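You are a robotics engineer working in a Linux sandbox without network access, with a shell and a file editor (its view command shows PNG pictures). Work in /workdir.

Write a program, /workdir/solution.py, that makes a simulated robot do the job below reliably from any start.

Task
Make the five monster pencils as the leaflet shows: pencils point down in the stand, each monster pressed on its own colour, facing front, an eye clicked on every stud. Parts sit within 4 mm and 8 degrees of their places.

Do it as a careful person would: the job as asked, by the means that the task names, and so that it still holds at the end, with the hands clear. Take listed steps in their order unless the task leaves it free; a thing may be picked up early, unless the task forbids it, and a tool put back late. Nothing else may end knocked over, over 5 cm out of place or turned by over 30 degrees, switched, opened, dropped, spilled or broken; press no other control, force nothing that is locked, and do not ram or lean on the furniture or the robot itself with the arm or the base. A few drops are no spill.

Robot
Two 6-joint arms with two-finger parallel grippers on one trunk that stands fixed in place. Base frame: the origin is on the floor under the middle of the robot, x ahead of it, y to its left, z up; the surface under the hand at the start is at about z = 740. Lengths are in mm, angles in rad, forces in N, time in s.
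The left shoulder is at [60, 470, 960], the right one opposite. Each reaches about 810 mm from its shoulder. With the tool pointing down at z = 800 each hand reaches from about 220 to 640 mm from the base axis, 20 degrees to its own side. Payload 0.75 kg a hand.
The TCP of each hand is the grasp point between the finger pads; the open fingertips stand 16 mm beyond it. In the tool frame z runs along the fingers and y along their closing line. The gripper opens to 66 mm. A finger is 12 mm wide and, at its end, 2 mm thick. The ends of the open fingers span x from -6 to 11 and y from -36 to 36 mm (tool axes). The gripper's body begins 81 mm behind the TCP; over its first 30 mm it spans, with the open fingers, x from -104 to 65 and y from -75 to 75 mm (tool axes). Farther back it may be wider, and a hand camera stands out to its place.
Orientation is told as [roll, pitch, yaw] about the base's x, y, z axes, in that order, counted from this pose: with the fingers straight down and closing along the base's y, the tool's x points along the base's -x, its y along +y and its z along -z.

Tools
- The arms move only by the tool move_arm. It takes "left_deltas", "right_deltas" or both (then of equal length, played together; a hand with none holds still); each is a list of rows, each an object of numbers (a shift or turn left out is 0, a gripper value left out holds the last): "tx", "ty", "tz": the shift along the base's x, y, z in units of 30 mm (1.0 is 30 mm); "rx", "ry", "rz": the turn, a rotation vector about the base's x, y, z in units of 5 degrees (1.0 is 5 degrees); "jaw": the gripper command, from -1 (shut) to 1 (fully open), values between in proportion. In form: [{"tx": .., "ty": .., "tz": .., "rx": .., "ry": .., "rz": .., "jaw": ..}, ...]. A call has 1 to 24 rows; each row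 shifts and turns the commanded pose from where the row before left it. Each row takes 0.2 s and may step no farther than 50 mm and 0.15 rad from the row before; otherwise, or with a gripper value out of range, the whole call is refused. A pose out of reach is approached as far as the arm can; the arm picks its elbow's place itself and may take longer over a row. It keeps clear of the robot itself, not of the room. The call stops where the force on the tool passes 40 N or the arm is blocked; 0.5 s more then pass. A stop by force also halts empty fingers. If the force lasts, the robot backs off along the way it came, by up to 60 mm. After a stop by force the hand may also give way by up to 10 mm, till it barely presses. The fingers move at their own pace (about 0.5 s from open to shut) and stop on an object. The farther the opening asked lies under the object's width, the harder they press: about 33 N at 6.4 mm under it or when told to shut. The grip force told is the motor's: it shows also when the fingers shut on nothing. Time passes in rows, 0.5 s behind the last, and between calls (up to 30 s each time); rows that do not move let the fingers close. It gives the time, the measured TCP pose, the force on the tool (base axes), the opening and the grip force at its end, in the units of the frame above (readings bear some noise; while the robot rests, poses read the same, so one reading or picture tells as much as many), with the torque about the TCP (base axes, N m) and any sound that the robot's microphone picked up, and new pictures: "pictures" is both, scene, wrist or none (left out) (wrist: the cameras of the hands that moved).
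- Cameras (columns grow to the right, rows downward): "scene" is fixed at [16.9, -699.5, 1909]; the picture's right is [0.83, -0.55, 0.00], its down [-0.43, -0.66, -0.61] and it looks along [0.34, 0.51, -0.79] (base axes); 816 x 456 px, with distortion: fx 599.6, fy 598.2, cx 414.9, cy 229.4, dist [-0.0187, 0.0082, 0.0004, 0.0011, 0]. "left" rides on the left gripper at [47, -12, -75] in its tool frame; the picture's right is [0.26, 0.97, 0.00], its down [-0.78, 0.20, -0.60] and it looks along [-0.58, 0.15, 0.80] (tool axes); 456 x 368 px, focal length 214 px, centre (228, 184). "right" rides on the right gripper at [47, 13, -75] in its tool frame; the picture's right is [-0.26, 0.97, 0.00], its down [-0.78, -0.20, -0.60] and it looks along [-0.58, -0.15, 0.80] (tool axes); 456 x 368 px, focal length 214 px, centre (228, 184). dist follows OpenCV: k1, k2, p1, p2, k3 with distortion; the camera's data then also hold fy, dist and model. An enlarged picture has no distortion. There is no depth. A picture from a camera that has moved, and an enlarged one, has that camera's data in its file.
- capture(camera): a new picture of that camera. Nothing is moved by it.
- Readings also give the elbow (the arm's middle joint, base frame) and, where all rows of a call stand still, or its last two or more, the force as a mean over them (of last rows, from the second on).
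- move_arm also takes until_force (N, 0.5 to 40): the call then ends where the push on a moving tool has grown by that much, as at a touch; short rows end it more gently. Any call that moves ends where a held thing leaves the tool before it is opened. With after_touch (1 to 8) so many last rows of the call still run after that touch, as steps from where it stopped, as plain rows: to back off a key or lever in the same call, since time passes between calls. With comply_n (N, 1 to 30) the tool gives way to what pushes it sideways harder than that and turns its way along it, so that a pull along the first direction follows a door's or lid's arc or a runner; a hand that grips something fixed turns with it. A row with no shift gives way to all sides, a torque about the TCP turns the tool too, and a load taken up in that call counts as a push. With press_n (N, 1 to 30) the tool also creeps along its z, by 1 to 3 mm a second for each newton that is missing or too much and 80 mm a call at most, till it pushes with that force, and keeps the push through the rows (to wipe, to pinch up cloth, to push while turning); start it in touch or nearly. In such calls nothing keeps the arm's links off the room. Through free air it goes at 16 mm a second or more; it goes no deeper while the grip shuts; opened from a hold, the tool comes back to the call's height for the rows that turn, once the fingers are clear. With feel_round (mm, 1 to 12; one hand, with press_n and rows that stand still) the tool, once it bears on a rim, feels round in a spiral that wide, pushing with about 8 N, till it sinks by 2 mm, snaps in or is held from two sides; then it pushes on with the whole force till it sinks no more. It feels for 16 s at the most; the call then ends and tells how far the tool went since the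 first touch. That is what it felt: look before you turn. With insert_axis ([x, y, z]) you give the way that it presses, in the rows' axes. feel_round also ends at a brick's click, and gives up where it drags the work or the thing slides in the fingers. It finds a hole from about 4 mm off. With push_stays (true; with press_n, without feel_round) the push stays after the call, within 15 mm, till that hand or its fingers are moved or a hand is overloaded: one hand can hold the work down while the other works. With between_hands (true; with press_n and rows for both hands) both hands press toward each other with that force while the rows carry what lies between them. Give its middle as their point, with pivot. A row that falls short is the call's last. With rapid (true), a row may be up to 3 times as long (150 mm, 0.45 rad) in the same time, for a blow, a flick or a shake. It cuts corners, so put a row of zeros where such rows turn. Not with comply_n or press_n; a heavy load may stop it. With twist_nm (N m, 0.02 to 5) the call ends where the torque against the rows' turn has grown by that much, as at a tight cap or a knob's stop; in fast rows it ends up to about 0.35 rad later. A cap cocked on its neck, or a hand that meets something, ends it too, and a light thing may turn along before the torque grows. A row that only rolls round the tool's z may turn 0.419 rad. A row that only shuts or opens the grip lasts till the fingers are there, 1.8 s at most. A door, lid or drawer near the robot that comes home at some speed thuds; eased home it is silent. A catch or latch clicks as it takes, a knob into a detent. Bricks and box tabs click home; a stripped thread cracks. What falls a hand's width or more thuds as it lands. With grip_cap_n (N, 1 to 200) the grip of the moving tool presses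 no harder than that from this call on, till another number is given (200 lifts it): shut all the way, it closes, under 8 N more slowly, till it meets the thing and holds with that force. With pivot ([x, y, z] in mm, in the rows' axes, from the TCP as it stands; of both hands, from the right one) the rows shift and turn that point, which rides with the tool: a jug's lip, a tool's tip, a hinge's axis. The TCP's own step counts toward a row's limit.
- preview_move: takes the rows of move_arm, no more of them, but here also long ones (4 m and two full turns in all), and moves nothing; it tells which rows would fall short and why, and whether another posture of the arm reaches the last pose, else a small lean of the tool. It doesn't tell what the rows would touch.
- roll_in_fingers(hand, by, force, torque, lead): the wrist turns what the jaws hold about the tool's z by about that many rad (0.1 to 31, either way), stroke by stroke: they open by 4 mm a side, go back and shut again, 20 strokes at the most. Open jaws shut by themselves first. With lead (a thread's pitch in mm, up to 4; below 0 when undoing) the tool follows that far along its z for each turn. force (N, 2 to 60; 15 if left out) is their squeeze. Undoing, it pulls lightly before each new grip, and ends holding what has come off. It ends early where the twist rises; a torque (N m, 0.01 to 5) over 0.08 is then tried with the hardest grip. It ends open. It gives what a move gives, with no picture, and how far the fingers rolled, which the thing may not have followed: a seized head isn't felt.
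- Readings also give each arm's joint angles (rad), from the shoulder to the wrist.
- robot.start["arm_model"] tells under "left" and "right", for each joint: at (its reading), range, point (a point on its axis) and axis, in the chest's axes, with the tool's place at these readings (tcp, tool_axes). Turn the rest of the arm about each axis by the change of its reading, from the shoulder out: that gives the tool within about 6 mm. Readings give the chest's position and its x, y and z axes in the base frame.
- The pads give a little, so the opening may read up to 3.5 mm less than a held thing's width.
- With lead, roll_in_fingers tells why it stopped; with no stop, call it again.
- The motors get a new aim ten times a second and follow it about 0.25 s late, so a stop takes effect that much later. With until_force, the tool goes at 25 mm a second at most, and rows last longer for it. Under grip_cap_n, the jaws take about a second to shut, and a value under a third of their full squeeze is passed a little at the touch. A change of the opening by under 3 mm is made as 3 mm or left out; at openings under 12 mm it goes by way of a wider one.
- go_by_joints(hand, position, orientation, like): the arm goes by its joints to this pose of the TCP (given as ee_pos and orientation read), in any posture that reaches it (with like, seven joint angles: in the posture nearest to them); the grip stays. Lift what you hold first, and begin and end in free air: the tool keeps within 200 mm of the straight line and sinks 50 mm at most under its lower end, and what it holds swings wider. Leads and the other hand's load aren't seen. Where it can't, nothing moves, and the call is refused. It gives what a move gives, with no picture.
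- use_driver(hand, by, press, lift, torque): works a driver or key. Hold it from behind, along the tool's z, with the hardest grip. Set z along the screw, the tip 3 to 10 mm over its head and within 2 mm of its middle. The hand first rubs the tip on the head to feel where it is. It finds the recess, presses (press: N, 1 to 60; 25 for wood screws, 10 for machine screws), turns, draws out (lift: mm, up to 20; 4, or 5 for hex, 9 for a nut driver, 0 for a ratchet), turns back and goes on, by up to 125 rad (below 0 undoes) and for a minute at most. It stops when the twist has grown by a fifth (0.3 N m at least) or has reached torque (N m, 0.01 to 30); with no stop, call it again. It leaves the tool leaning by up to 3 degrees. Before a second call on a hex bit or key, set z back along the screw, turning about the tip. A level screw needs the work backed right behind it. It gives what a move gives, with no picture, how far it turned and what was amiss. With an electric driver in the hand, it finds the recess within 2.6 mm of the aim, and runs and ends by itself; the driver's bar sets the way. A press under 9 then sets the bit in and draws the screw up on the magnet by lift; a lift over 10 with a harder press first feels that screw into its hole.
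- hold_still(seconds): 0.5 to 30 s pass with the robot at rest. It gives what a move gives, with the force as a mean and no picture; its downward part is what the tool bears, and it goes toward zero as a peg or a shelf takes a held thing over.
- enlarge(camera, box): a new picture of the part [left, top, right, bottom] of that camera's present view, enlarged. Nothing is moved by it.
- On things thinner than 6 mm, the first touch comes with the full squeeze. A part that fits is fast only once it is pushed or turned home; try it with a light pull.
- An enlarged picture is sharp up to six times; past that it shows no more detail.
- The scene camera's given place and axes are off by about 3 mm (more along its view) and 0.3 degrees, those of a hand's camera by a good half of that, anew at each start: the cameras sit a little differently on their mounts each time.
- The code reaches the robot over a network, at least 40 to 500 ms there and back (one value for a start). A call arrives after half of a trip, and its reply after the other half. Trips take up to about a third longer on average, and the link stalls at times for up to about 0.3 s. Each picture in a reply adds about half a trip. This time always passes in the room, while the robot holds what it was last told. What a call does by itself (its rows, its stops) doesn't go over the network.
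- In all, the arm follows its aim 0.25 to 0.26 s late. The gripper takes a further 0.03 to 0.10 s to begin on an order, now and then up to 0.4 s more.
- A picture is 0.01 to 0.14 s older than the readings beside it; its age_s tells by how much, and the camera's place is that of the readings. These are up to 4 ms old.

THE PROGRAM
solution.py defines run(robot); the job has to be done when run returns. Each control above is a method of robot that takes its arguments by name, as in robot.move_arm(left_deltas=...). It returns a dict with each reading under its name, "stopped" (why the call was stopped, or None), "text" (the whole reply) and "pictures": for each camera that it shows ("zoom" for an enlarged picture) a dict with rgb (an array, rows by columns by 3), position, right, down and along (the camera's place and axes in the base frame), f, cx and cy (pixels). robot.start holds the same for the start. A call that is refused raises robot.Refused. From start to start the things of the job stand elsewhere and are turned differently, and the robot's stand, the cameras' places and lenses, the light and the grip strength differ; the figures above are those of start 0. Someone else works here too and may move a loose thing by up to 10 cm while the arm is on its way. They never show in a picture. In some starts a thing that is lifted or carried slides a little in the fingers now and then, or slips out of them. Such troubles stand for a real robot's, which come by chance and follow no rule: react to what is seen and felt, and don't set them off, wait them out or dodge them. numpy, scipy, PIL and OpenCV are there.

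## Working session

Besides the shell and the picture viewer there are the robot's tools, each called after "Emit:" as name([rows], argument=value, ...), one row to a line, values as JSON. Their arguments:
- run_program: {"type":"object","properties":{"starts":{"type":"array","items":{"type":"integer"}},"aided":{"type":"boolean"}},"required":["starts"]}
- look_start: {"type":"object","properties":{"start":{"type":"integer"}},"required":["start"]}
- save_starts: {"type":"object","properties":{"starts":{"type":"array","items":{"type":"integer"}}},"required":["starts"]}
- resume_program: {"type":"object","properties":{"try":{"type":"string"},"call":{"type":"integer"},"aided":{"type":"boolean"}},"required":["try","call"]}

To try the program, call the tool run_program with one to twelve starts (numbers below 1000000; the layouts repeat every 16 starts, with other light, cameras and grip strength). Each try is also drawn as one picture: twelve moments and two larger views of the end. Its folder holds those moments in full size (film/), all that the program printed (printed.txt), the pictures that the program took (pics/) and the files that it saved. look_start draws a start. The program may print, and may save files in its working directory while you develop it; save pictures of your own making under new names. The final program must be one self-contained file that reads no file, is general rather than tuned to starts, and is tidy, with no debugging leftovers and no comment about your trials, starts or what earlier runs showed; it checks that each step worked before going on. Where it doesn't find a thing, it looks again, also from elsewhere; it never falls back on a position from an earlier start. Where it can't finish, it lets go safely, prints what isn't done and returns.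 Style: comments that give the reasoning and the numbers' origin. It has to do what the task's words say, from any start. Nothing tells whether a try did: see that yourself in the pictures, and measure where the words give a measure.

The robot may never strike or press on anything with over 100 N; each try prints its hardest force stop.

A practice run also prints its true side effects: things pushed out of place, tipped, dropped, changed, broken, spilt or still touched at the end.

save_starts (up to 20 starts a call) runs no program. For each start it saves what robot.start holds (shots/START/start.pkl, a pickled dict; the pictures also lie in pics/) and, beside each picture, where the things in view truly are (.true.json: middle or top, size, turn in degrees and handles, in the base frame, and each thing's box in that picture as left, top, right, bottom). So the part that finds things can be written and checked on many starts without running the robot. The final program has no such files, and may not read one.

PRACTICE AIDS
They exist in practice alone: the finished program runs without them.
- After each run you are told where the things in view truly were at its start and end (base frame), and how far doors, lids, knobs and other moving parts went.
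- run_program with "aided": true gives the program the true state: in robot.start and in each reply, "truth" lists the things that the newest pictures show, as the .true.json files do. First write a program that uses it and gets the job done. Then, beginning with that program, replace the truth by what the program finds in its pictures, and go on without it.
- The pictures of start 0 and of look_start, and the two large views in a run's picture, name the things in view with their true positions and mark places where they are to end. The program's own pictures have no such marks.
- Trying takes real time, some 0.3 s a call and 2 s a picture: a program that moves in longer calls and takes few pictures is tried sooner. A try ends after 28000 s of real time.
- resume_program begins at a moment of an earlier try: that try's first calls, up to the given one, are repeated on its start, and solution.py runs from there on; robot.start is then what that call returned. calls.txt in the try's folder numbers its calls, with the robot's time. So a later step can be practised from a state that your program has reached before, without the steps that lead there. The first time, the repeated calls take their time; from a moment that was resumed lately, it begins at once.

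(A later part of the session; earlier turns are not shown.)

```bash
cd /workdir; cat src/c_cal.py src/d_see.py src/e_find.py
```

```text
# ---------------------------------------------------------------- calibration

# The hands lie some degrees from where they are read, because each joint's zero is off. The
# offsets, and each camera's seat on its hand, follow from marks that many pictures share.
# One sigma for each: six joints (the wrist's are the worst), the seat's shift and its turn.
DOUBTS = np.r_[np.radians([1, 1, 1, 2.5, 2.5, 2.5]), [2.5] * 3, np.radians([0.2] * 3)]


def landmarks(view):
    """SIFT marks of a picture, as rays in the camera's axes; the dark fingers are left out."""
    grey = cv2.resize(cv2.cvtColor(view.rgb, cv2.COLOR_RGB2GRAY), None, fx=2, fy=2, interpolation=cv2.INTER_CUBIC)
    smooth = cv2.medianBlur(grey, 9)
    bright = (cv2.erode(smooth, np.ones((7, 7))) > 0.35 * np.percentile(smooth, 75)).astype(np.uint8)
    marks, words = cv2.SIFT_create(1500, contrastThreshold=0.02).detectAndCompute(grey, bright)
    if len(marks) < 2:
        return np.zeros((0, 3)), np.zeros((0, 128), np.float32)
    pixels = (np.array([m.pt for m in marks]) + 0.25) / 2
    return view.rays(pixels) @ view.axes, np.sqrt(words / (words.sum(1, keepdims=True) + 1e-6))


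def shared_marks(views):
    """For each sighting of a mark that three pictures or more show: its picture, mark and ray."""
    rays, words = zip(*map(landmarks, views))
    first = np.cumsum([0] + [len(r) for r in rays])
    links = []
    for i, j in itertools.combinations(range(len(views)), 2):
        if min(len(rays[i]), len(rays[j])) < 12:
            continue
        likeness = words[i] @ words[j].T
        best, second = -np.partition(-likeness, 1, axis=1)[:, :2].T
        a = np.flatnonzero(1 - best < 0.62 * (1 - second))      # Lowe's ratio of 0.79, squared
        b = likeness[a].argmax(1)
        plane = unit(np.cross(views[j].place - views[i].place, rays[i][a] @ views[i].axes.T))
        near = np.abs((plane * (rays[j][b] @ views[j].axes.T)).sum(1)) < 0.17
        a, b = a[near], b[near]
        if len(a) < 12:
            continue
        flat = [r[:, :2] / r[:, 2:] for r in (rays[i][a], rays[j][b])]
        fits = cv2.findEssentialMat(*flat, np.eye(3), cv2.RANSAC, 0.999, 0.8 / views[i].f)[1]
        if fits is not None and fits.sum() >= 12:
            links.append(np.c_[first[i] + a, first[j] + b][fits[:, 0] > 0])
    if not links:
        raise Trouble('the pictures share no marks')
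    links = np.concatenate(links)
    graph = coo_matrix((np.ones(len(links)), links.T), (first[-1],) * 2)
    mark = connected_components(graph, directed=False)[1]
    picture = np.repeat(np.arange(len(views)), np.diff(first))
    sightings = np.bincount(mark)
    pictures = np.bincount(np.unique(np.c_[mark, picture], axis=0)[:, 0])
    keep = ((pictures >= 3) & (sightings <= 1.3 * pictures))[mark]
    return picture[keep], np.unique(mark[keep], return_inverse=True)[1], np.concatenate(rays)[keep]


def crossing(places, rays, weights=1., group=None):
    """The point nearest to all rays; with `group`, one point for each group of them."""
    across = (np.eye(3) - rays[:, :, None] * rays[:, None]) * np.reshape(weights, (-1, 1, 1))
    terms = np.concatenate([across, across @ places[:, :, None]], 2).reshape(len(rays), 12)
    index = np.zeros(len(rays), int) if group is None else group
    sums = np.stack([np.bincount(index, column) for column in terms.T], 1).reshape(-1, 3, 4)
    points = np.linalg.solve(sums[..., :3] + 1e-12 * np.eye(3), sums[..., 3:])[..., 0]
    return points[0] if group is None else points


def calibrate(rig, shots):
    """Fit joint offsets and camera seats to (arm, reading, picture) shots.

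    Gives the marks that fit well, and whether they were enough.
    """
    picture, mark, seen = shared_marks([arm.view(shot, reading) for arm, reading, shot in shots])

    def seat(arm, x):
        x = x.reshape(2, 12)[rig.arms.index(arm)] * DOUBTS
        return x[:6], (arm.told_mount[0] + x[6:9], rotation(x[9:]) @ arm.told_mount[1])

    def cameras(x):
        places, axes = [], []
        for arm, reading, _ in shots:
            offset, mount = seat(arm, x)
            _, _, p, R = arm.chain(reading + offset)
            places.append(p + R @ mount[0])
            axes.append(R @ mount[1])
        return np.array(places), np.array(axes)

    def misses(x, weights):
        """How far, in pixels, each ray passes its mark; how far away that is; and the marks."""
        places, axes = (a[picture] for a in cameras(x))
        rays = (axes @ seen[..., None])[..., 0]
        marks = crossing(places, rays, weights, mark)
        to_mark = marks[mark] - places
        return 214 * (unit(to_mark) - rays), norm(to_mark, axis=1), marks

    x, weights = np.zeros(24), np.ones(len(mark))
    for scale in np.r_[np.geomspace(12, 0.5, 12), [0.5] * 6]:     # wrong matches fade out gradually
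        miss, far, marks = misses(x, weights)
        trust = 1 / (1 + (norm(miss, axis=1) / scale) ** 2) ** 2 + 1e-6
        weights = trust * (400 / np.maximum(far, 100)) ** 2
        miss = misses(x, weights)[0]
        root = np.sqrt(trust)[:, None] / (2 * scale)
        J = np.stack([((misses(x + step, weights)[0] - miss) * root).ravel() for step in 1e-3 * np.eye(24)], 1) / 1e-3
        x -= np.linalg.solve(J.T @ J + np.eye(24), J.T @ (miss * root).ravel() + x)
    doubt = np.sqrt(np.diag(np.linalg.inv(J.T @ J + np.eye(24)))).reshape(2, 12) * DOUBTS
    log('calibrated', len(mark), (trust > .25).mean(), np.median(norm(miss, axis=1)), np.bincount(picture, trust > .25).astype(int))  #dev
    for arm, d in zip(rig.arms, doubt): o, m = seat(arm, x); log(' ', arm.name, np.degrees(o) * 10, m[0], np.degrees(turn_between(arm.told_mount[1], m[1])) * 10, 'doubt', np.degrees(d[:6]) * 10, d[6:9])  #dev
    for arm in rig.arms:
        arm.offset, arm.mount = seat(arm, x)
    return marks[np.bincount(mark, trust > 0.25) >= 4], (trust > 0.25).sum() > 500 and doubt[:, :6].max() < np.radians(0.4)


# ---------------------------------------------------------------- what pictures show

# The leaflet's order, from the robot's left, with each colour's hue, the hue's spread (degrees)
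# and its least saturation. Orange needs much, as wood has its hue; blue some, as the wall has.
COLOURS = {'green': (95, 40, 0.3), 'purple': (280, 30, 0.25), 'orange': (24, 9, 0.6),
           'blue': (220, 18, 0.38), 'red': (358, 13, 0.4)}


def ramp(x, zero, one):
    return np.clip((x - zero) / (one - zero), 0, 1)


class Sheet:
    """Pictures resampled on a square grid of points, `step` apart along two unit directions."""

    def __init__(self, centre, directions, half, step):
        self.centre, self.directions, self.step = centre, np.array(directions), step
        self.at = self.offsets(*np.broadcast_to(half, 2))
        self.grid = centre + self.at @ self.directions

    def offsets(self, across, along=None):
        ticks = [np.arange(-n, n + 1) * self.step for n in (int(across / self.step), int((along or across) / self.step))]
        return np.stack(np.meshgrid(*ticks), -1)

    def show(self, rgb):
        self.rgb = rgb.astype(np.float32)
        self.hue, self.saturation, self.value = np.moveaxis(cv2.cvtColor(self.rgb, cv2.COLOR_RGB2HSV), -1, 0)
        self.grey = self.rgb.mean(2)

    def blur(self, image, sigma):
        return cv2.GaussianBlur(image.astype(np.float32), (0, 0), sigma / self.step)

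    def hued(self, colour):
        hue, spread, _ = COLOURS[colour]
        return ramp(np.abs((self.hue - hue + 180) % 360 - 180), 1.5 * spread, spread) * (self.value > 12)

    def tint(self, colour):
        least = COLOURS[colour][2]
        return self.hued(colour) * ramp(self.saturation, least - 0.08, least + 0.08)

    def mean(self, image, where):
        """The mean of an image over a mask (made from `offsets`), laid round each grid point."""
        return cv2.filter2D(image.astype(np.float32), -1, where / where.sum(), borderType=cv2.BORDER_REPLICATE)

    def ring(self, image, inner, outer, squash=1.):
        r = norm(self.offsets(outer) / [1, squash], axis=2)
        return self.mean(image, (r >= inner) & (r <= outer))

    def dark_spot(self, radius, squash=1.):
        """How much darker than its rim a disc round each point is, as a share."""
        rim = self.ring(self.grey, 1.2 * radius, 1.7 * radius, squash)
        return 1 - (self.ring(self.grey, 0, 0.9 * radius, squash) + 5) / (rim + 5)

    def best(self, score):
        """The grid point with the highest score, and that score."""
        i = np.unravel_index(np.argmax(score), score.shape)
        return self.grid[i], score[i]


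class Mosaic(Sheet):
    """The median of some views on a plane, level unless told; sharp for what lies in that plane."""

    def __init__(self, views, centre, half, step, directions=np.eye(3)[:2]):
        super().__init__(centre, directions, half, step)
        self.layers, self.usable = [], []
        for view in views:      # a view flatter than 25 degrees is mostly hidden by other things
            steep = np.abs(unit(self.grid - view.place) @ np.cross(*directions)) > 0.42
            self.usable.append(steep & (view.sample(self.grid, view.open) > 0))
            self.layers.append(np.where(self.usable[-1][..., None], view.sample(self.grid), np.uint8(255)))
        count, ranked = np.sum(self.usable, 0), np.sort(self.layers, axis=0)
        self.show(np.mean([np.take_along_axis(ranked, k[None, ..., None], 0)[0]
                           for k in (np.maximum(count - 1, 0) // 2, count // 2)], 0))
        self.seen = count >= min(2, len(views) // 3 + 1)

    def agreement(self):
        """How well the views' fine detail coincides."""
        detail = []
        for layer, usable in zip(self.layers, self.usable):
            shade = np.log(layer + np.float32(20))
            inner = cv2.erode(usable.astype(np.uint8), np.ones((int(20 / self.step),) * 2))
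            detail.append((shade - self.blur(shade, 4)) * inner[..., None])
        return (np.sum(detail, 0) ** 2).sum() - np.square(detail).sum()


def cylinder(radius, low, high, axes=np.eye(3)):
    """Points round both rims of a cylinder along the z of `axes`."""
    rim = radius * turn(2, np.arange(24) * np.pi / 12)[:, :, 0]
    return np.r_[rim + low * UP, rim + high * UP] @ axes.T


class Patch(Sheet):
    """One view round a point, upright and square to the line of sight."""

    def __init__(self, view, centre, half, step=0.2):
        self.sight = unit(centre - view.place)
        right = unit(np.cross(self.sight, UP))
        super().__init__(centre, [right, np.cross(right, self.sight)], half, step)
        self.view, self.open = view, view.sample(self.grid, view.open) > 0
        self.show(view.sample(self.grid))

    def outline(self, size, *bodies):
        """A mask, `size` to each side, of how convex bodies (as points round the origin) show here."""
        mask = np.zeros(self.offsets(size).shape[:2], np.uint8)
        for body in bodies:
            corners = (body @ self.directions.T / self.step + len(mask) // 2) * 16
            cv2.fillConvexPoly(mask, cv2.convexHull(corners.round().astype(np.int32)), 1, shift=4)
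        return mask

    def contrast(self, feature, mask, rim):
        """Round each point: the feature just within the mask's edge, less that just outside it."""
        depth = [cv2.distanceTransform(m, cv2.DIST_L2, 5) * self.step for m in (mask, 1 - mask)]
        inside, outside = (self.mean(feature, (d > 0) & (d < rim)) for d in depth)
        return inside - outside

    def rim(self, shade, radius, squash=1.):
        """Round each point: the share of a circle along which the shade falls outward, however faintly."""
        slope = np.stack(np.gradient(self.blur(shade, 0.3), self.step)[::-1], -1)
        slope /= norm(slope, axis=2, keepdims=True) + 0.03
        at = self.offsets(radius + 2) / [1, squash] + 1e-6
        weight = np.exp(-((norm(at, axis=2) - radius) / 0.4) ** 2)
        inward = (-unit(at / [1, squash]) * weight[..., None] / weight.sum()).astype(np.float32)
        return sum(cv2.filter2D(slope[..., k], -1, inward[..., k].copy()) for k in (0, 1))

    def peak(self, score, reach):
        """The middle of the score's highest peak within reach of the centre, as a sighting."""
        score = np.where(norm(self.at, axis=2) <= reach, score, 0)
        top, height = self.best(score)
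        weight = np.maximum(score - 0.85 * height, 0) * (norm(self.grid - top, axis=2) < 2) + 1e-12
        self.found = np.tensordot(weight / weight.sum(), self.grid), height  #dev
        return Sighting(self.view.place, np.tensordot(weight / weight.sum(), self.grid), height)


class Sighting(NamedTuple):
    """A line of sight from a camera through a point, and how plain the thing there was."""
    camera: np.ndarray
    point: np.ndarray
    score: float

    def at_height(self, z):
        return self.camera + (self.point - self.camera) * (z - self.camera[2]) / (self.point[2] - self.camera[2])


def meeting(sightings, guess=None):
    """Where lines of sight meet, and by how much they miss; a guess settles what they leave open."""
    places = np.array([s.camera for s in sightings])
    rays = unit(np.array([s.point for s in sightings]) - places)
    if guess is None:
        point = crossing(places, rays)
    else:
        point = crossing(np.r_[places, [guess] * 3], np.r_[rays, np.eye(3)], [1.] * len(rays) + [1e-3] * 3)
    return point, norm(np.cross(point - places, rays), axis=1).max()


# ---------------------------------------------------------------- finding things from above

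# Sizes, measured in the pictures. Heights are over the mat, which lies 9 over the table's 740.
MAT = 749.
PENCIL_LENGTH, PENCIL_HEIGHT = 175., 18.
STAND_HEIGHT, HOLE_PITCH, HOLE_DEPTH = 56., 66., 50.
WOOD = np.array([0.3, 0., -0.3])        # bare wood's red, green and blue, less its grey, as shares
PEG_HEIGHT = 43.                        # of the middle of a monster on its peg
EYE_HEIGHT, PUPIL = 9.7, np.array([-9.2, 0., 5.1])      # the ball's middle; the pupil from there


def find_holes(top):
    """The stand's five holes, left to right, in a mosaic of its top; and how plain they are."""
    wood = ramp(top.rgb[..., 0] / (top.rgb[..., 2] + 1), 1.1, 1.25)
    on_mat = ramp(top.ring(wood, 50, 65), 0.85, 0.65)        # unlike the table's own wood
    spot = top.blur(np.sqrt(np.clip(top.dark_spot(6), 0, 0.4)) * top.ring(wood, 9, 22) * on_mat * top.seen, 1.5)
    found = []
    for angle in np.radians(np.arange(-40, 40.1, 0.5)):
        row = np.outer(np.arange(2, -3, -1) * HOLE_PITCH, turn(2, angle)[:, 1])
        shifted = [cv2.warpAffine(spot, np.c_[np.eye(2), -h[:2] / top.step], spot.shape[::-1]) for h in row]
        middle, score = top.best(np.mean(shifted, 0) + np.min(shifted, 0))
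        found.append((middle + row, score / 2))
    return max(found, key=lambda f: f[1])


def find_monster(mosaic, colour):
    """Middle and plainness of a round blob of the colour; cloths and the leaflet are too wide."""
    tint = mosaic.tint(colour) * mosaic.seen
    return mosaic.best(mosaic.ring(tint, 0, 20) - mosaic.ring(tint, 34, 46))


def find_line(sheet, colour, angles):
    """Rough middle, direction and plainness of a pencil in a sheet's plane, at one of these degrees."""
    paint = sheet.hued(colour) * np.maximum(sheet.saturation - COLOURS[colour][2] / 2, 0) * sheet.seen
    at, found = sheet.offsets(80), []
    for angle in np.radians(angles):    # a strip 7 wide, not more: the rack's rails have 14
        along, across = np.abs(np.moveaxis(at @ turn(2, angle)[:2, :2], -1, 0))
        sides = (across > 5.5) & (across < 8.5)
        strip = sheet.mean(paint, (along < 76) & (across < 3)) - 1.3 * sheet.mean(paint, (along < 76) & sides)
        found.append((*sheet.best(strip), angle))
    middle, score, angle = max(found, key=lambda f: f[1])
    way, side = turn(2, angle)[:2, :2].T @ sheet.directions
    if score < 0.02:
        return middle, way, 0.
    paint = paint * np.maximum(paint - sheet.ring(paint, 7, 12), 0)
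    for _ in range(3):      # the line through the painted points near it
        along, across = (sheet.grid - middle) @ way, (sheet.grid - middle) @ side
        near = (np.abs(along) < 80) & (np.abs(across) < 7)
        slope, shift = np.polyfit(along[near], across[near], 1, w=np.sqrt(paint[near] + 1e-9))
        middle, way, side = middle + shift * side, unit(way + slope * side), unit(side - slope * way)
    return middle, way, score


def find_pencil(sheet, colour):
    """Middle, direction from point to end, and plainness of a lying pencil."""
    middle, way, score = find_line(sheet, colour, np.arange(0, 180, 2.))
    if not score:
        return middle, way, score
    # Of its ends, one is blunt and one a cone of bare wood, 18 long: try that either way round.
    along, across = (sheet.grid - middle) @ way, np.abs((sheet.grid - middle) @ np.cross(UP, way))
    near = (across < 5) & (np.abs(np.abs(along) - 86) < 24) & sheet.seen
    slices, which = np.unique(2 * np.round(along[near] / 2), return_inverse=True)
    chroma = sheet.rgb[near] / (sheet.grey[near, None] + 10)
    chroma = np.stack([np.bincount(which, c - chroma.mean(1)) for c in chroma.T], 1) / np.bincount(which)[:, None]
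    fits = []
    for shift, sign in itertools.product(np.arange(-20, 20.1, 0.5), (1, -1)):
        from_point = sign * (slices - shift) + PENCIL_LENGTH / 2
        rest = chroma - np.outer(np.interp(from_point, [3, 17, 21], [0, 0.5, 0]), WOOD)
        model = np.c_[np.ones(len(slices)), np.interp(from_point, [17, 21, 172, 177], [0, 1, 1, 0])]
        fits.append((((model @ np.linalg.lstsq(model, rest, rcond=None)[0] - rest) ** 2).sum(), shift, sign))
    _, shift, sign = min(fits)
    log('   pencil', colour, round(score, 2), min(f[0] for f in fits if f[2] != sign) / min(fits)[0])  #dev
    return middle + shift * way, sign * way, score


def find_pupils(mosaic, allowed):
    """Black dots on an unpainted ground, with their plainness, the plainest first."""
    plain = ramp(mosaic.ring(mosaic.saturation, 6, 16), 0.25, 0.15) * (mosaic.ring(mosaic.seen, 0, 8) > 0.99)
    all_round = np.min([mosaic.mean(mosaic.grey, norm(mosaic.offsets(10) - 7 * turn(2, a)[:2, 0], axis=2) < 2.5)
                        for a in np.arange(8) * np.pi / 4], 0)
    score = (1 - mosaic.ring(mosaic.grey, 0, 2.2) / (all_round + 1)) * plain * allowed
    found = []
    for _ in range(12):
        found.append(mosaic.best(score))
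        score[norm(mosaic.grid - found[-1][0], axis=2) < 16] = 0
    return found


def find_leaflet(marks):
    """The leaflet as a solid: the plane that holds most marks over the table, with a wide rim."""
    marks = marks[(marks[:, 2] > MAT + 40) & (norm(marks[:, :2], axis=1) < 1000)]
    trios = marks[np.random.default_rng(0).integers(len(marks), size=(300, 3))]
    normals = unit(np.cross(trios[:, 1] - trios[:, 0], trios[:, 2] - trios[:, 0]) + 1e-9)
    on_plane = np.abs(marks @ normals.T - (normals * trios[:, 0]).sum(1)) < 4
    marks = marks[on_plane[:, on_plane.sum(0).argmax()]]
    normal = np.linalg.svd(marks - marks.mean(0), full_matrices=False)[2][2]
    across = unit(np.cross(UP, normal))
    axes = np.stack([normal, across, np.cross(normal, across)], 1)
    low, high = np.percentile(marks @ axes, [1, 99], axis=0)
    return solid(axes @ (low + high) / 2 - 40 * axes[:, 2], (high - low) / 2 + [0, 50, 70], 0, axes)
```

```bash
cd /workdir; cat src/f_close.py src/g_world.py src/h_plan.py src/i_survey.py
```

```text
# ---------------------------------------------------------------- finding things in close-ups

# A monster's own axes: x from its face to its back, z up, the origin 27 over its socket's mouth.
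# An eye's are alike, with the origin in the middle of the ball.
SOCKET, FLANGE, STUD_APART = -27., 22., 11.5
EYE_RADIUS = 9.5
TWO_EYED = 'purple', 'orange', 'red'
DARK_MOUTHED = 'green', 'orange'


def studs_of(colour):
    """Middles of the flanges' tops, in the monster's axes."""
    return np.array([[0, y, FLANGE] for y in ((STUD_APART, -STUD_APART) if colour in TWO_EYED else (0,))])


def pale(patch):
    """White plastic or yarn: hardly coloured, and not much darker than the brightest round it."""
    bright = np.percentile(patch.grey, 97)
    return ramp(patch.blur(patch.saturation, 0.2), 0.42, 0.22) * ramp(patch.grey, 0.2 * bright, 0.4 * bright)


def sight_ball(view, guess, reach):
    """An eye's ball: white, ribbed where mat and wall are smooth, and with a round edge."""
    patch = Patch(view, guess, reach + 14)
    shade = np.log(patch.grey + 20)
    filled = cv2.morphologyEx(shade, cv2.MORPH_CLOSE, np.ones((5, 5)))      # without the ribs' grooves
    ribs = patch.blur(filled - patch.blur(shade, 0.1), 0.3)
    ribs = np.clip(ribs / (np.percentile(ribs, 92) + 1e-3), 0, 1)
    white = ramp(filled - np.percentile(filled, 97), -0.7, -0.2) * ramp(patch.blur(patch.saturation, 0.3), 0.4, 0.2)
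    disc = (norm(patch.offsets(13), axis=2) < EYE_RADIUS + 0.3).astype(np.uint8)
    ribbed = patch.contrast(ribs, disc, 2.2) + patch.mean(ribs, disc) - patch.ring(ribs, 11, 14)
    return patch.peak((patch.rim(filled, EYE_RADIUS) + ribbed / 2) * patch.mean(white, disc) ** 2, reach)


def sight_pupil(view, guess, reach):
    """A pupil: a black bead, 6 across, with no black round it."""
    patch = Patch(view, guess, reach + 6)
    bright = np.percentile(patch.grey, 90)
    disc = (norm(patch.offsets(5), axis=2) < 3).astype(np.uint8)
    return patch.peak(patch.contrast(ramp(patch.grey, 0.42 * bright, 0.25 * bright) * patch.open, disc, 1.5), reach)


def sight_studs(view, colour, guess, axes, reach, studs=None):
    """The middle between a monster's studs, by their white against its yarn, for a known turn."""
    patch = Patch(view, guess, reach + 24)
    bodies = [cylinder(radius, low, high, axes) + axes @ stud
              for stud in (studs_of(colour) * [1, 1, 0] if studs is None else studs)
              for radius, low, high in ((6, -2.3, 0), (2.2, 0, 5))]
    yarn = patch.tint(colour)
    return patch.peak(patch.contrast(pale(patch) * (1 - yarn) - yarn, patch.outline(23, *bodies), 2) / 2, reach)


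def sight_socket(view, colour, guess, reach):
    """The dark mouth, 9 across, in a monster's underside."""
    patch = Patch(view, guess, reach + 8)
    squash = abs(patch.sight[2])
    ring = patch.ring(patch.value, 4.6, 6.5, squash)
    dark = 1 - (patch.ring(patch.value, 0, 3.8, squash) + 3) / (ring + 3)
    return patch.peak(dark * patch.ring(patch.hued(colour), 5, 8, squash), reach)


def sight_top(view, colour, guess, reach):
    """The middle of a standing pencil's blunt end."""
    patch = Patch(view, guess, reach + 12)
    return patch.peak(patch.contrast(patch.tint(colour), patch.outline(10, cylinder(3.8, -40, 0)), 2), reach)


def face_turn(view, colour, place, axes, turns):
    """Of these turns about its own z, the one that puts a monster's mouth where it shows; its plainness."""
    patch = Patch(view, place, 34)
    yarn = np.median(patch.value[(patch.tint(colour) > 0.5) | (norm(patch.at, axis=2) < 3)])
    if colour in DARK_MOUTHED:
        thread = ramp(patch.value, 0.55 * yarn, 0.3 * yarn) * ramp(patch.saturation, 0.75, 0.5)
    else:
        thread = ramp(patch.saturation, 0.42, 0.22) * ramp(patch.value, 0.6 * yarn, 0.9 * yarn)
    thread, body = patch.blur(thread, 0.5), patch.blur(patch.hued(colour), 1)
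    depth, bulge = (16.5, 0.004) if colour in TWO_EYED else (18.5, 0.02)
    y, z = np.meshgrid(np.arange(-13.5, 14), np.arange(-6.5, 7))
    mouth = (np.abs(y) < 8.5) & (np.abs(z) < 3)
    found = [(0., 0.)]
    for angle, height in itertools.product(turns, np.arange(-15, -5.)):
        turned = axes @ turn(2, angle)
        if turned[:, 0] @ patch.sight > 0.55:
            sight = place + np.stack([bulge * y * y - depth, y, z + height], -1) @ turned.T - view.place
            on_patch = view.place + sight * ((place - view.place) @ patch.sight / (sight @ patch.sight))[..., None]
            at = ((on_patch - place) @ patch.directions.T / patch.step + len(thread) // 2).astype(np.float32)
            seen, around = (cv2.remap(image, at, None, cv2.INTER_LINEAR) for image in (thread, body))
            found.append(((seen[mouth].mean() - 2 * seen[~mouth].mean()) * around[~mouth].mean(), angle))
    scores, angles = np.array(found).T
    weight = np.maximum(scores - 0.8 * scores.max(), 0) * (np.abs(angles - angles[scores.argmax()]) < 0.3) + 1e-12
    return weight @ angles / weight.sum(), scores.max()


# ---------------------------------------------------------------- the things on the table

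# Each kind as a rounded box in its own axes: half sizes and radius. A pencil's z runs from its
# point to its end.
BODIES = {'pencil': ((0, 0, 83.5), 4.), 'monster': ((4, 10, 13), 13.), 'eye': ((0, 0, 0), 10.)}


class Part:
    """A pencil, monster or eye, with its origin and axes as last known."""

    def __init__(self, kind, colour, place, axes):
        self.kind, self.colour, self.place, self.axes = kind, colour, place, axes
        self.placed = False

    def __str__(self):
        return '%s %s' % (self.colour, self.kind)

    def solid(self):
        return solid(self.place, *BODIES[self.kind], self.axes)

    def balls(self):
        """Balls that fill it, in its own axes."""
        half, radius = BODIES[self.kind]
        centres = np.transpose(combinations(*(np.linspace(-h, h, int(np.ceil(h / radius)) + 1) for h in half)))
        return np.c_[centres, np.full(len(centres), radius)]


def lying(way):
    """Axes of a lying pencil; its x, which is ahead once it stands, points down."""
    return np.stack([-UP, np.cross(way, -UP), way], 1)


class World:
    """What is known of the table. Until it is surveyed, all up to 80 over it counts as solid."""

    def __init__(self):
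        self.level, self.holes = MAT, None
        self.pencils, self.monsters, self.eyes, self.fixtures = {}, {}, [], []

    def parts(self):
        return [*self.pencils.values(), *self.monsters.values(), *self.eyes]

    def hole(self, colour):
        return self.holes[list(COLOURS).index(colour)]

    def front(self):
        """The stand's axes: x from its front to its back."""
        return turn(2, heading(self.holes[0] - self.holes[-1]) - np.pi / 2)

    def solids(self, without=()):
        plate = solid([-285, 0, 333], (500, 1500, 500))         # the robot's own, up to x 215 and z 833
        if self.holes is None:
            return [plate, solid([600, 0, MAT - 420], (400, 1500, 500))]
        stand = solid(self.holes.mean(0) - STAND_HEIGHT / 2 * UP, (35, 170, STAND_HEIGHT / 2), 0, self.front())
        return ([plate, solid([600, 0, self.level - 500], (600, 1500, 500)), stand] + self.fixtures
                + [part.solid() for part in self.parts() if part not in without])


# ---------------------------------------------------------------- choosing poses

LIFT = 50.      # a monster's peg is 28 deep in it


def near(solids, point, within):
    return [s for s in solids if distance(point, [s]) < within]


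def vantage(arm, target, rises, wish, hidden_by, keep_off):
    """Joint angles for a look at the target, and their cost; None where there are none.

    The line of sight rises by one of `rises` (degrees); `wish` puts a cost on its direction. It
    lies in the plane between the open fingers, 10 to 50 degrees off the tool's axis, which may
    be spun round it. It has to pass `hidden_by`, and the arm has to keep off `keep_off`.
    """
    azimuth, rise, far, off, spin = combinations(np.arange(-180, 180, 10.), rises, (135, 170, 220, 290, 380),
                                                 (10, 30, 50), np.arange(-120, 121, 30.))
    frame = turn(2, np.radians(azimuth)) @ turn(1, -np.radians(rise))
    sight, R = frame[:, :, 0], frame @ turn(0, np.radians(spin)) @ tool(0, 90 - off)
    camera = target - far[:, None] * sight
    q = arm.joints(camera - R @ arm.mount[0], R)
    cost = (arm.strain(q) + 0.12 * np.nan_to_num(np.abs(q - arm.q).sum(1)) + (far - 135) / 90
            + 0.1 * (np.abs(spin) / 90 + np.abs(off - 30) / 20) + wish(sight))
    order = np.argsort(cost)[:np.isfinite(cost).sum()]
    line = target + np.linspace(0.06, 1, 30)[:, None, None] * (camera[order] - target)
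    order = order[distance(line, near(hidden_by, target, 380)).min(0) > 5]
    for first in range(0, len(order), 80):
        some = order[first:first + 80]
        some = some[arm.clearance(q[some], keep_off) > 16]
        if len(some):
            return q[some[0]], cost[some[0]]
    return None, np.inf


def grips_for(kind):
    """The ways to hold a kind of part, a cost for each, and the opening to come at it with.

    The pads' middle is at x 2.5, and the fingers end at z 16.
    """
    if kind == 'pencil':        # 10 behind its middle, which is between the rack's rails
        tilt, depth = combinations((70, 80, 90, 60), (8, 13))
        R, cost = tool(0, tilt), np.abs(tilt - 70) / 40 + (depth - 8) / 5
        at = np.c_[np.full(len(R), 2.5), 0 * depth, depth] - 10 * R[:, 2]
        return Grip(at, np.swapaxes(R, 1, 2)), cost, 26.
    if kind == 'monster':       # across its width or its depth, as square as may be
        face, askew, tilt = combinations((0, 90, -90, 180), np.arange(-24, 25, 6.), np.arange(20, 61, 8.))
        R, cost = tool(face + askew, tilt), (askew / 24) ** 2 + 0.2 * (face % 180 > 0) + ((tilt - 40) / 30) ** 2
        return Grip(np.tile([2.5, 0, 6], (len(R), 1)), np.swapaxes(R, 1, 2)), cost, OPEN
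    azimuth, tilt, roll = combinations(np.arange(-180, 180, 10.), (15, 25, 35, 45), (-40, -20, 0, 20, 40))
    R, cost = tool(azimuth, tilt, roll), (roll / 40) ** 2 + ((tilt - 30) / 30) ** 2
    return Grip(np.tile([2.5, 0, 11.5], (len(R), 1)), np.swapaxes(R, 1, 2)), cost, 34.


def effort(arm, grips, place, axes, solids, gap, rise=LIFT):
    """For each grip, the cost of holding a part at a pose and `rise` over it; infinite if it can't be.

    A nearly straight elbow and a turned forearm both make fine moves and pushes go astray.
    """
    p, R = grips.pose(place, axes)
    q, above = arm.joints(p, R), arm.joints(p + rise * UP, R)
    awkward = ramp(q[..., 2], 1.3, 0.5) ** 2 + 0.3 * (np.abs(q[..., 3]) + np.abs(q - above).sum(-1))
    cost = arm.strain(q) + arm.strain(above) + np.nan_to_num(awkward)
    reached = np.isfinite(cost)
    room = arm.clearance(q[reached], near(solids, place, 250), gap)
    cost[reached] += np.where(room > 0, 2 * ramp(room, 8, 0) ** 2, np.inf)
    return cost


def resting(world, kind, xy, angle):
    """Origin and axes of a part at rest on the mat: upright, but a pencil lying."""
    height = {'pencil': 3.5, 'monster': -SOCKET, 'eye': EYE_HEIGHT}[kind]
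    return np.r_[xy, world.level + height], lying(turn(2, angle)[:, 0]) if kind == 'pencil' else turn(2, angle)


def free_spots(world, part):
    """Places on the mat, which reaches 195 in front of the stand, with room for a hand round them."""
    x, y = combinations((-95, -120, -145), np.arange(-160, 161, 40))
    spots = world.holes[2] + np.c_[x, y, 0 * x] @ world.front().T - (STAND_HEIGHT - 20) * UP
    room = distance(spots, world.solids([part])[2:])
    return spots[room > min(45, room.max() - 8), :2]


def choose(rig, part, placing):
    """The arm and grip to take a part with; and a pose on the mat, if it has to change grips there.

    `placing(arm, grips)` gives the cost of doing the job with each grip.
    """
    world, (grips, liking, gap) = rig.world, grips_for(part.kind)
    solids = world.solids([part])
    taking = np.array([liking + effort(arm, grips, part.place, part.axes, solids, gap) for arm in rig.arms])
    doing = np.array([placing(arm, grips) for arm in rig.arms])
    plans = [(np.min(taking + doing), taking + doing, None)]
    if plans[0][0] > 4:
        useful = np.isfinite(np.minimum(taking, doing)).any(0)
        for xy, angle in itertools.product(free_spots(world, part), np.radians(np.arange(-180, 180, 30))):
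            stop, there = resting(world, part.kind, xy, angle), np.full(taking.shape, np.inf)
            there[:, useful] = [effort(arm, grips.only(useful), *stop, solids[:3], gap) for arm in rig.arms]
            plans.append((np.min(taking + there) + np.min(liking + there + doing) + 1, taking + there, stop))
    cost, costs, stop = min(plans, key=lambda plan: plan[0])
    if not np.isfinite(cost):
        raise Trouble('no hand can bring the %s to its place' % part)
    side, grip = np.unravel_index(costs.argmin(), costs.shape)
    log('  choose', part, rig.arms[side].name, 'az', np.degrees(heading(grips.axes[grip, 2])), 'tilt', np.degrees(np.arccos(-grips.axes[grip, 2, 2])), 'slant', np.degrees(grips.axes[grip, 1, 2]), 'cost', cost, plans[0][0], stop and (stop[0], np.degrees(heading(stop[1][:, 0])).round()))  #dev
    return rig.arms[side], grips.only(grip), stop


# ---------------------------------------------------------------- the survey

# Poses of the right hand (x, y, z, azimuth, tilt, roll); the left's are their mirror image, 100
# farther left, as the mat is. The first set looks down on the whole table. The second looks out
# from widely different postures, which the calibration needs.
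OVERHEAD = [(x, y, 980, azimuth, -18, 0) for x, y, azimuth in (
    (350, -400, 10), (350, -270, 10), (410, -205, -20), (350, -10, -20), (350, -75, 10), (290, -140, 40), (410, -205, 40))]
OUTWARD = [(370, -170, 930, 20, -10, 0), (330, -300, 1050, 35, 30, 0), (500, -300, 940, 55, 45, 0),
           (500, -80, 1000, 5, 45, 0), (420, 30, 920, -10, 55, 0), (370, -170, 910, 10, 65, 0),
           (450, -150, 1000, 20, 45, 70), (470, -170, 990, 20, 45, -70), (520, 70, 960, 35, 50, 0)]
TABLE = np.array([470., 65., 0.]), (250, 535)       # middle and half sizes of what the arms reach


def sweep(arm, poses):
    """Pictures from the poses, or from higher where things are in the way, as (arm, reading, picture)."""
    arm.rig.other(arm).park()
    shots = []
    for x, y, z, azimuth, tilt, roll in poses:
        places = [x, y * arm.side + 50 * (1 - arm.side), z] + np.outer([0, 30, 60, 90], UP)
        q = arm.joints(places, tool(azimuth * arm.side, tilt, roll * arm.side))
        q = q[arm.clearance(q, arm.obstacles()) > 25]
        if len(q):
            arm.travel(q[0], hold=1, jaw=OPEN)
            picture = arm.picture()
            shots.append((arm, arm.reading, picture))
    return shots


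def white_balance(arm, views):
    """The gains that make the mat grey. Under the hand it is the bluer half; wood is the other."""
    mat = Mosaic(views, np.array([440., 100 - 200 * arm.side, MAT]), (120, 200), 8)
    pixels = mat.rgb[mat.seen & (mat.value < 250)] + 1
    blue = pixels[:, 2] / pixels[:, 0]
    return 1 / np.median((pixels / pixels.mean(1, keepdims=True))[blue > np.median(blue)], 0)


def over_table(world, views, height, step):
    return Mosaic(views, TABLE[0] + (world.level + height) * UP, TABLE[1], step)


def locate_stand(world, views):
    holes, score = find_holes(over_table(world, views, STAND_HEIGHT, 2))
    log('  stand', holes[2], score)  #dev
    if score < 0.2:
        raise Trouble('the stand is not to be seen')
    world.holes = holes


def first_survey(rig):
    """Calibrate, then find the stand, the fixtures and all parts."""
    world, shots, overhead = rig.world, [], []
    for arm in rig.arms:
        overhead += sweep(arm, OVERHEAD)
        shots += sweep(arm, OUTWARD)
    marks, enough = calibrate(rig, overhead + shots)
    for arm in rig.arms:
        arm.balance = white_balance(arm, [arm.view(picture, reading) for a, reading, picture in overhead if a is arm])
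    views = [arm.view(picture, reading) for arm, reading, picture in overhead + shots]
    pickle.dump([v.__dict__ for v in views], open('over.pkl', 'wb'))  #dev
    # The calibration leaves all heights off by a few mm alike: by as much as makes the pencils sharpest.
    rack, rises = over_table(world, views, PENCIL_HEIGHT, 2), np.arange(-8, 8.1, 0.5)
    middle = np.median([find_pencil(rack, colour)[0] for colour in COLOURS], 0)
    world.level += rises[np.argmax([Mosaic(views, middle + (rise + 0.7) * UP, 90, 1).agreement() for rise in rises])]
    locate_stand(world, views)
    world.fixtures.append(find_leaflet(marks))
    rack, pegs = over_table(world, views, PENCIL_HEIGHT, 2), over_table(world, views, PEG_HEIGHT + 5, 3)
    for colour in COLOURS:
        place, way, score = find_pencil(rack, colour)
        world.pencils[colour] = pencil = Part('pencil', colour, place, lying(way))
        world.fixtures += [solid(place + along * way - 11 * UP, (8, 22, 7), 0, pencil.axes) for along in (-42, 48)]
        place, score = find_monster(pegs, colour)
        world.monsters[colour] = Part('monster', colour, place - 5 * UP, np.eye(3))
        world.fixtures.append(solid(place - 35 * UP, (0, 0, 12), 8))
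    mat = over_table(world, views, EYE_HEIGHT + PUPIL[2], 1)
    allowed = distance(mat.grid, world.solids()[2:]) > 6
    world.eyes = [Part('eye', 'white', place - PUPIL, np.eye(3)) for place, score in find_pupils(mat, allowed) if score > 0.25]
    log('level', world.level, [(str(p), p.place.round().tolist()) for p in world.parts()])  #dev
```

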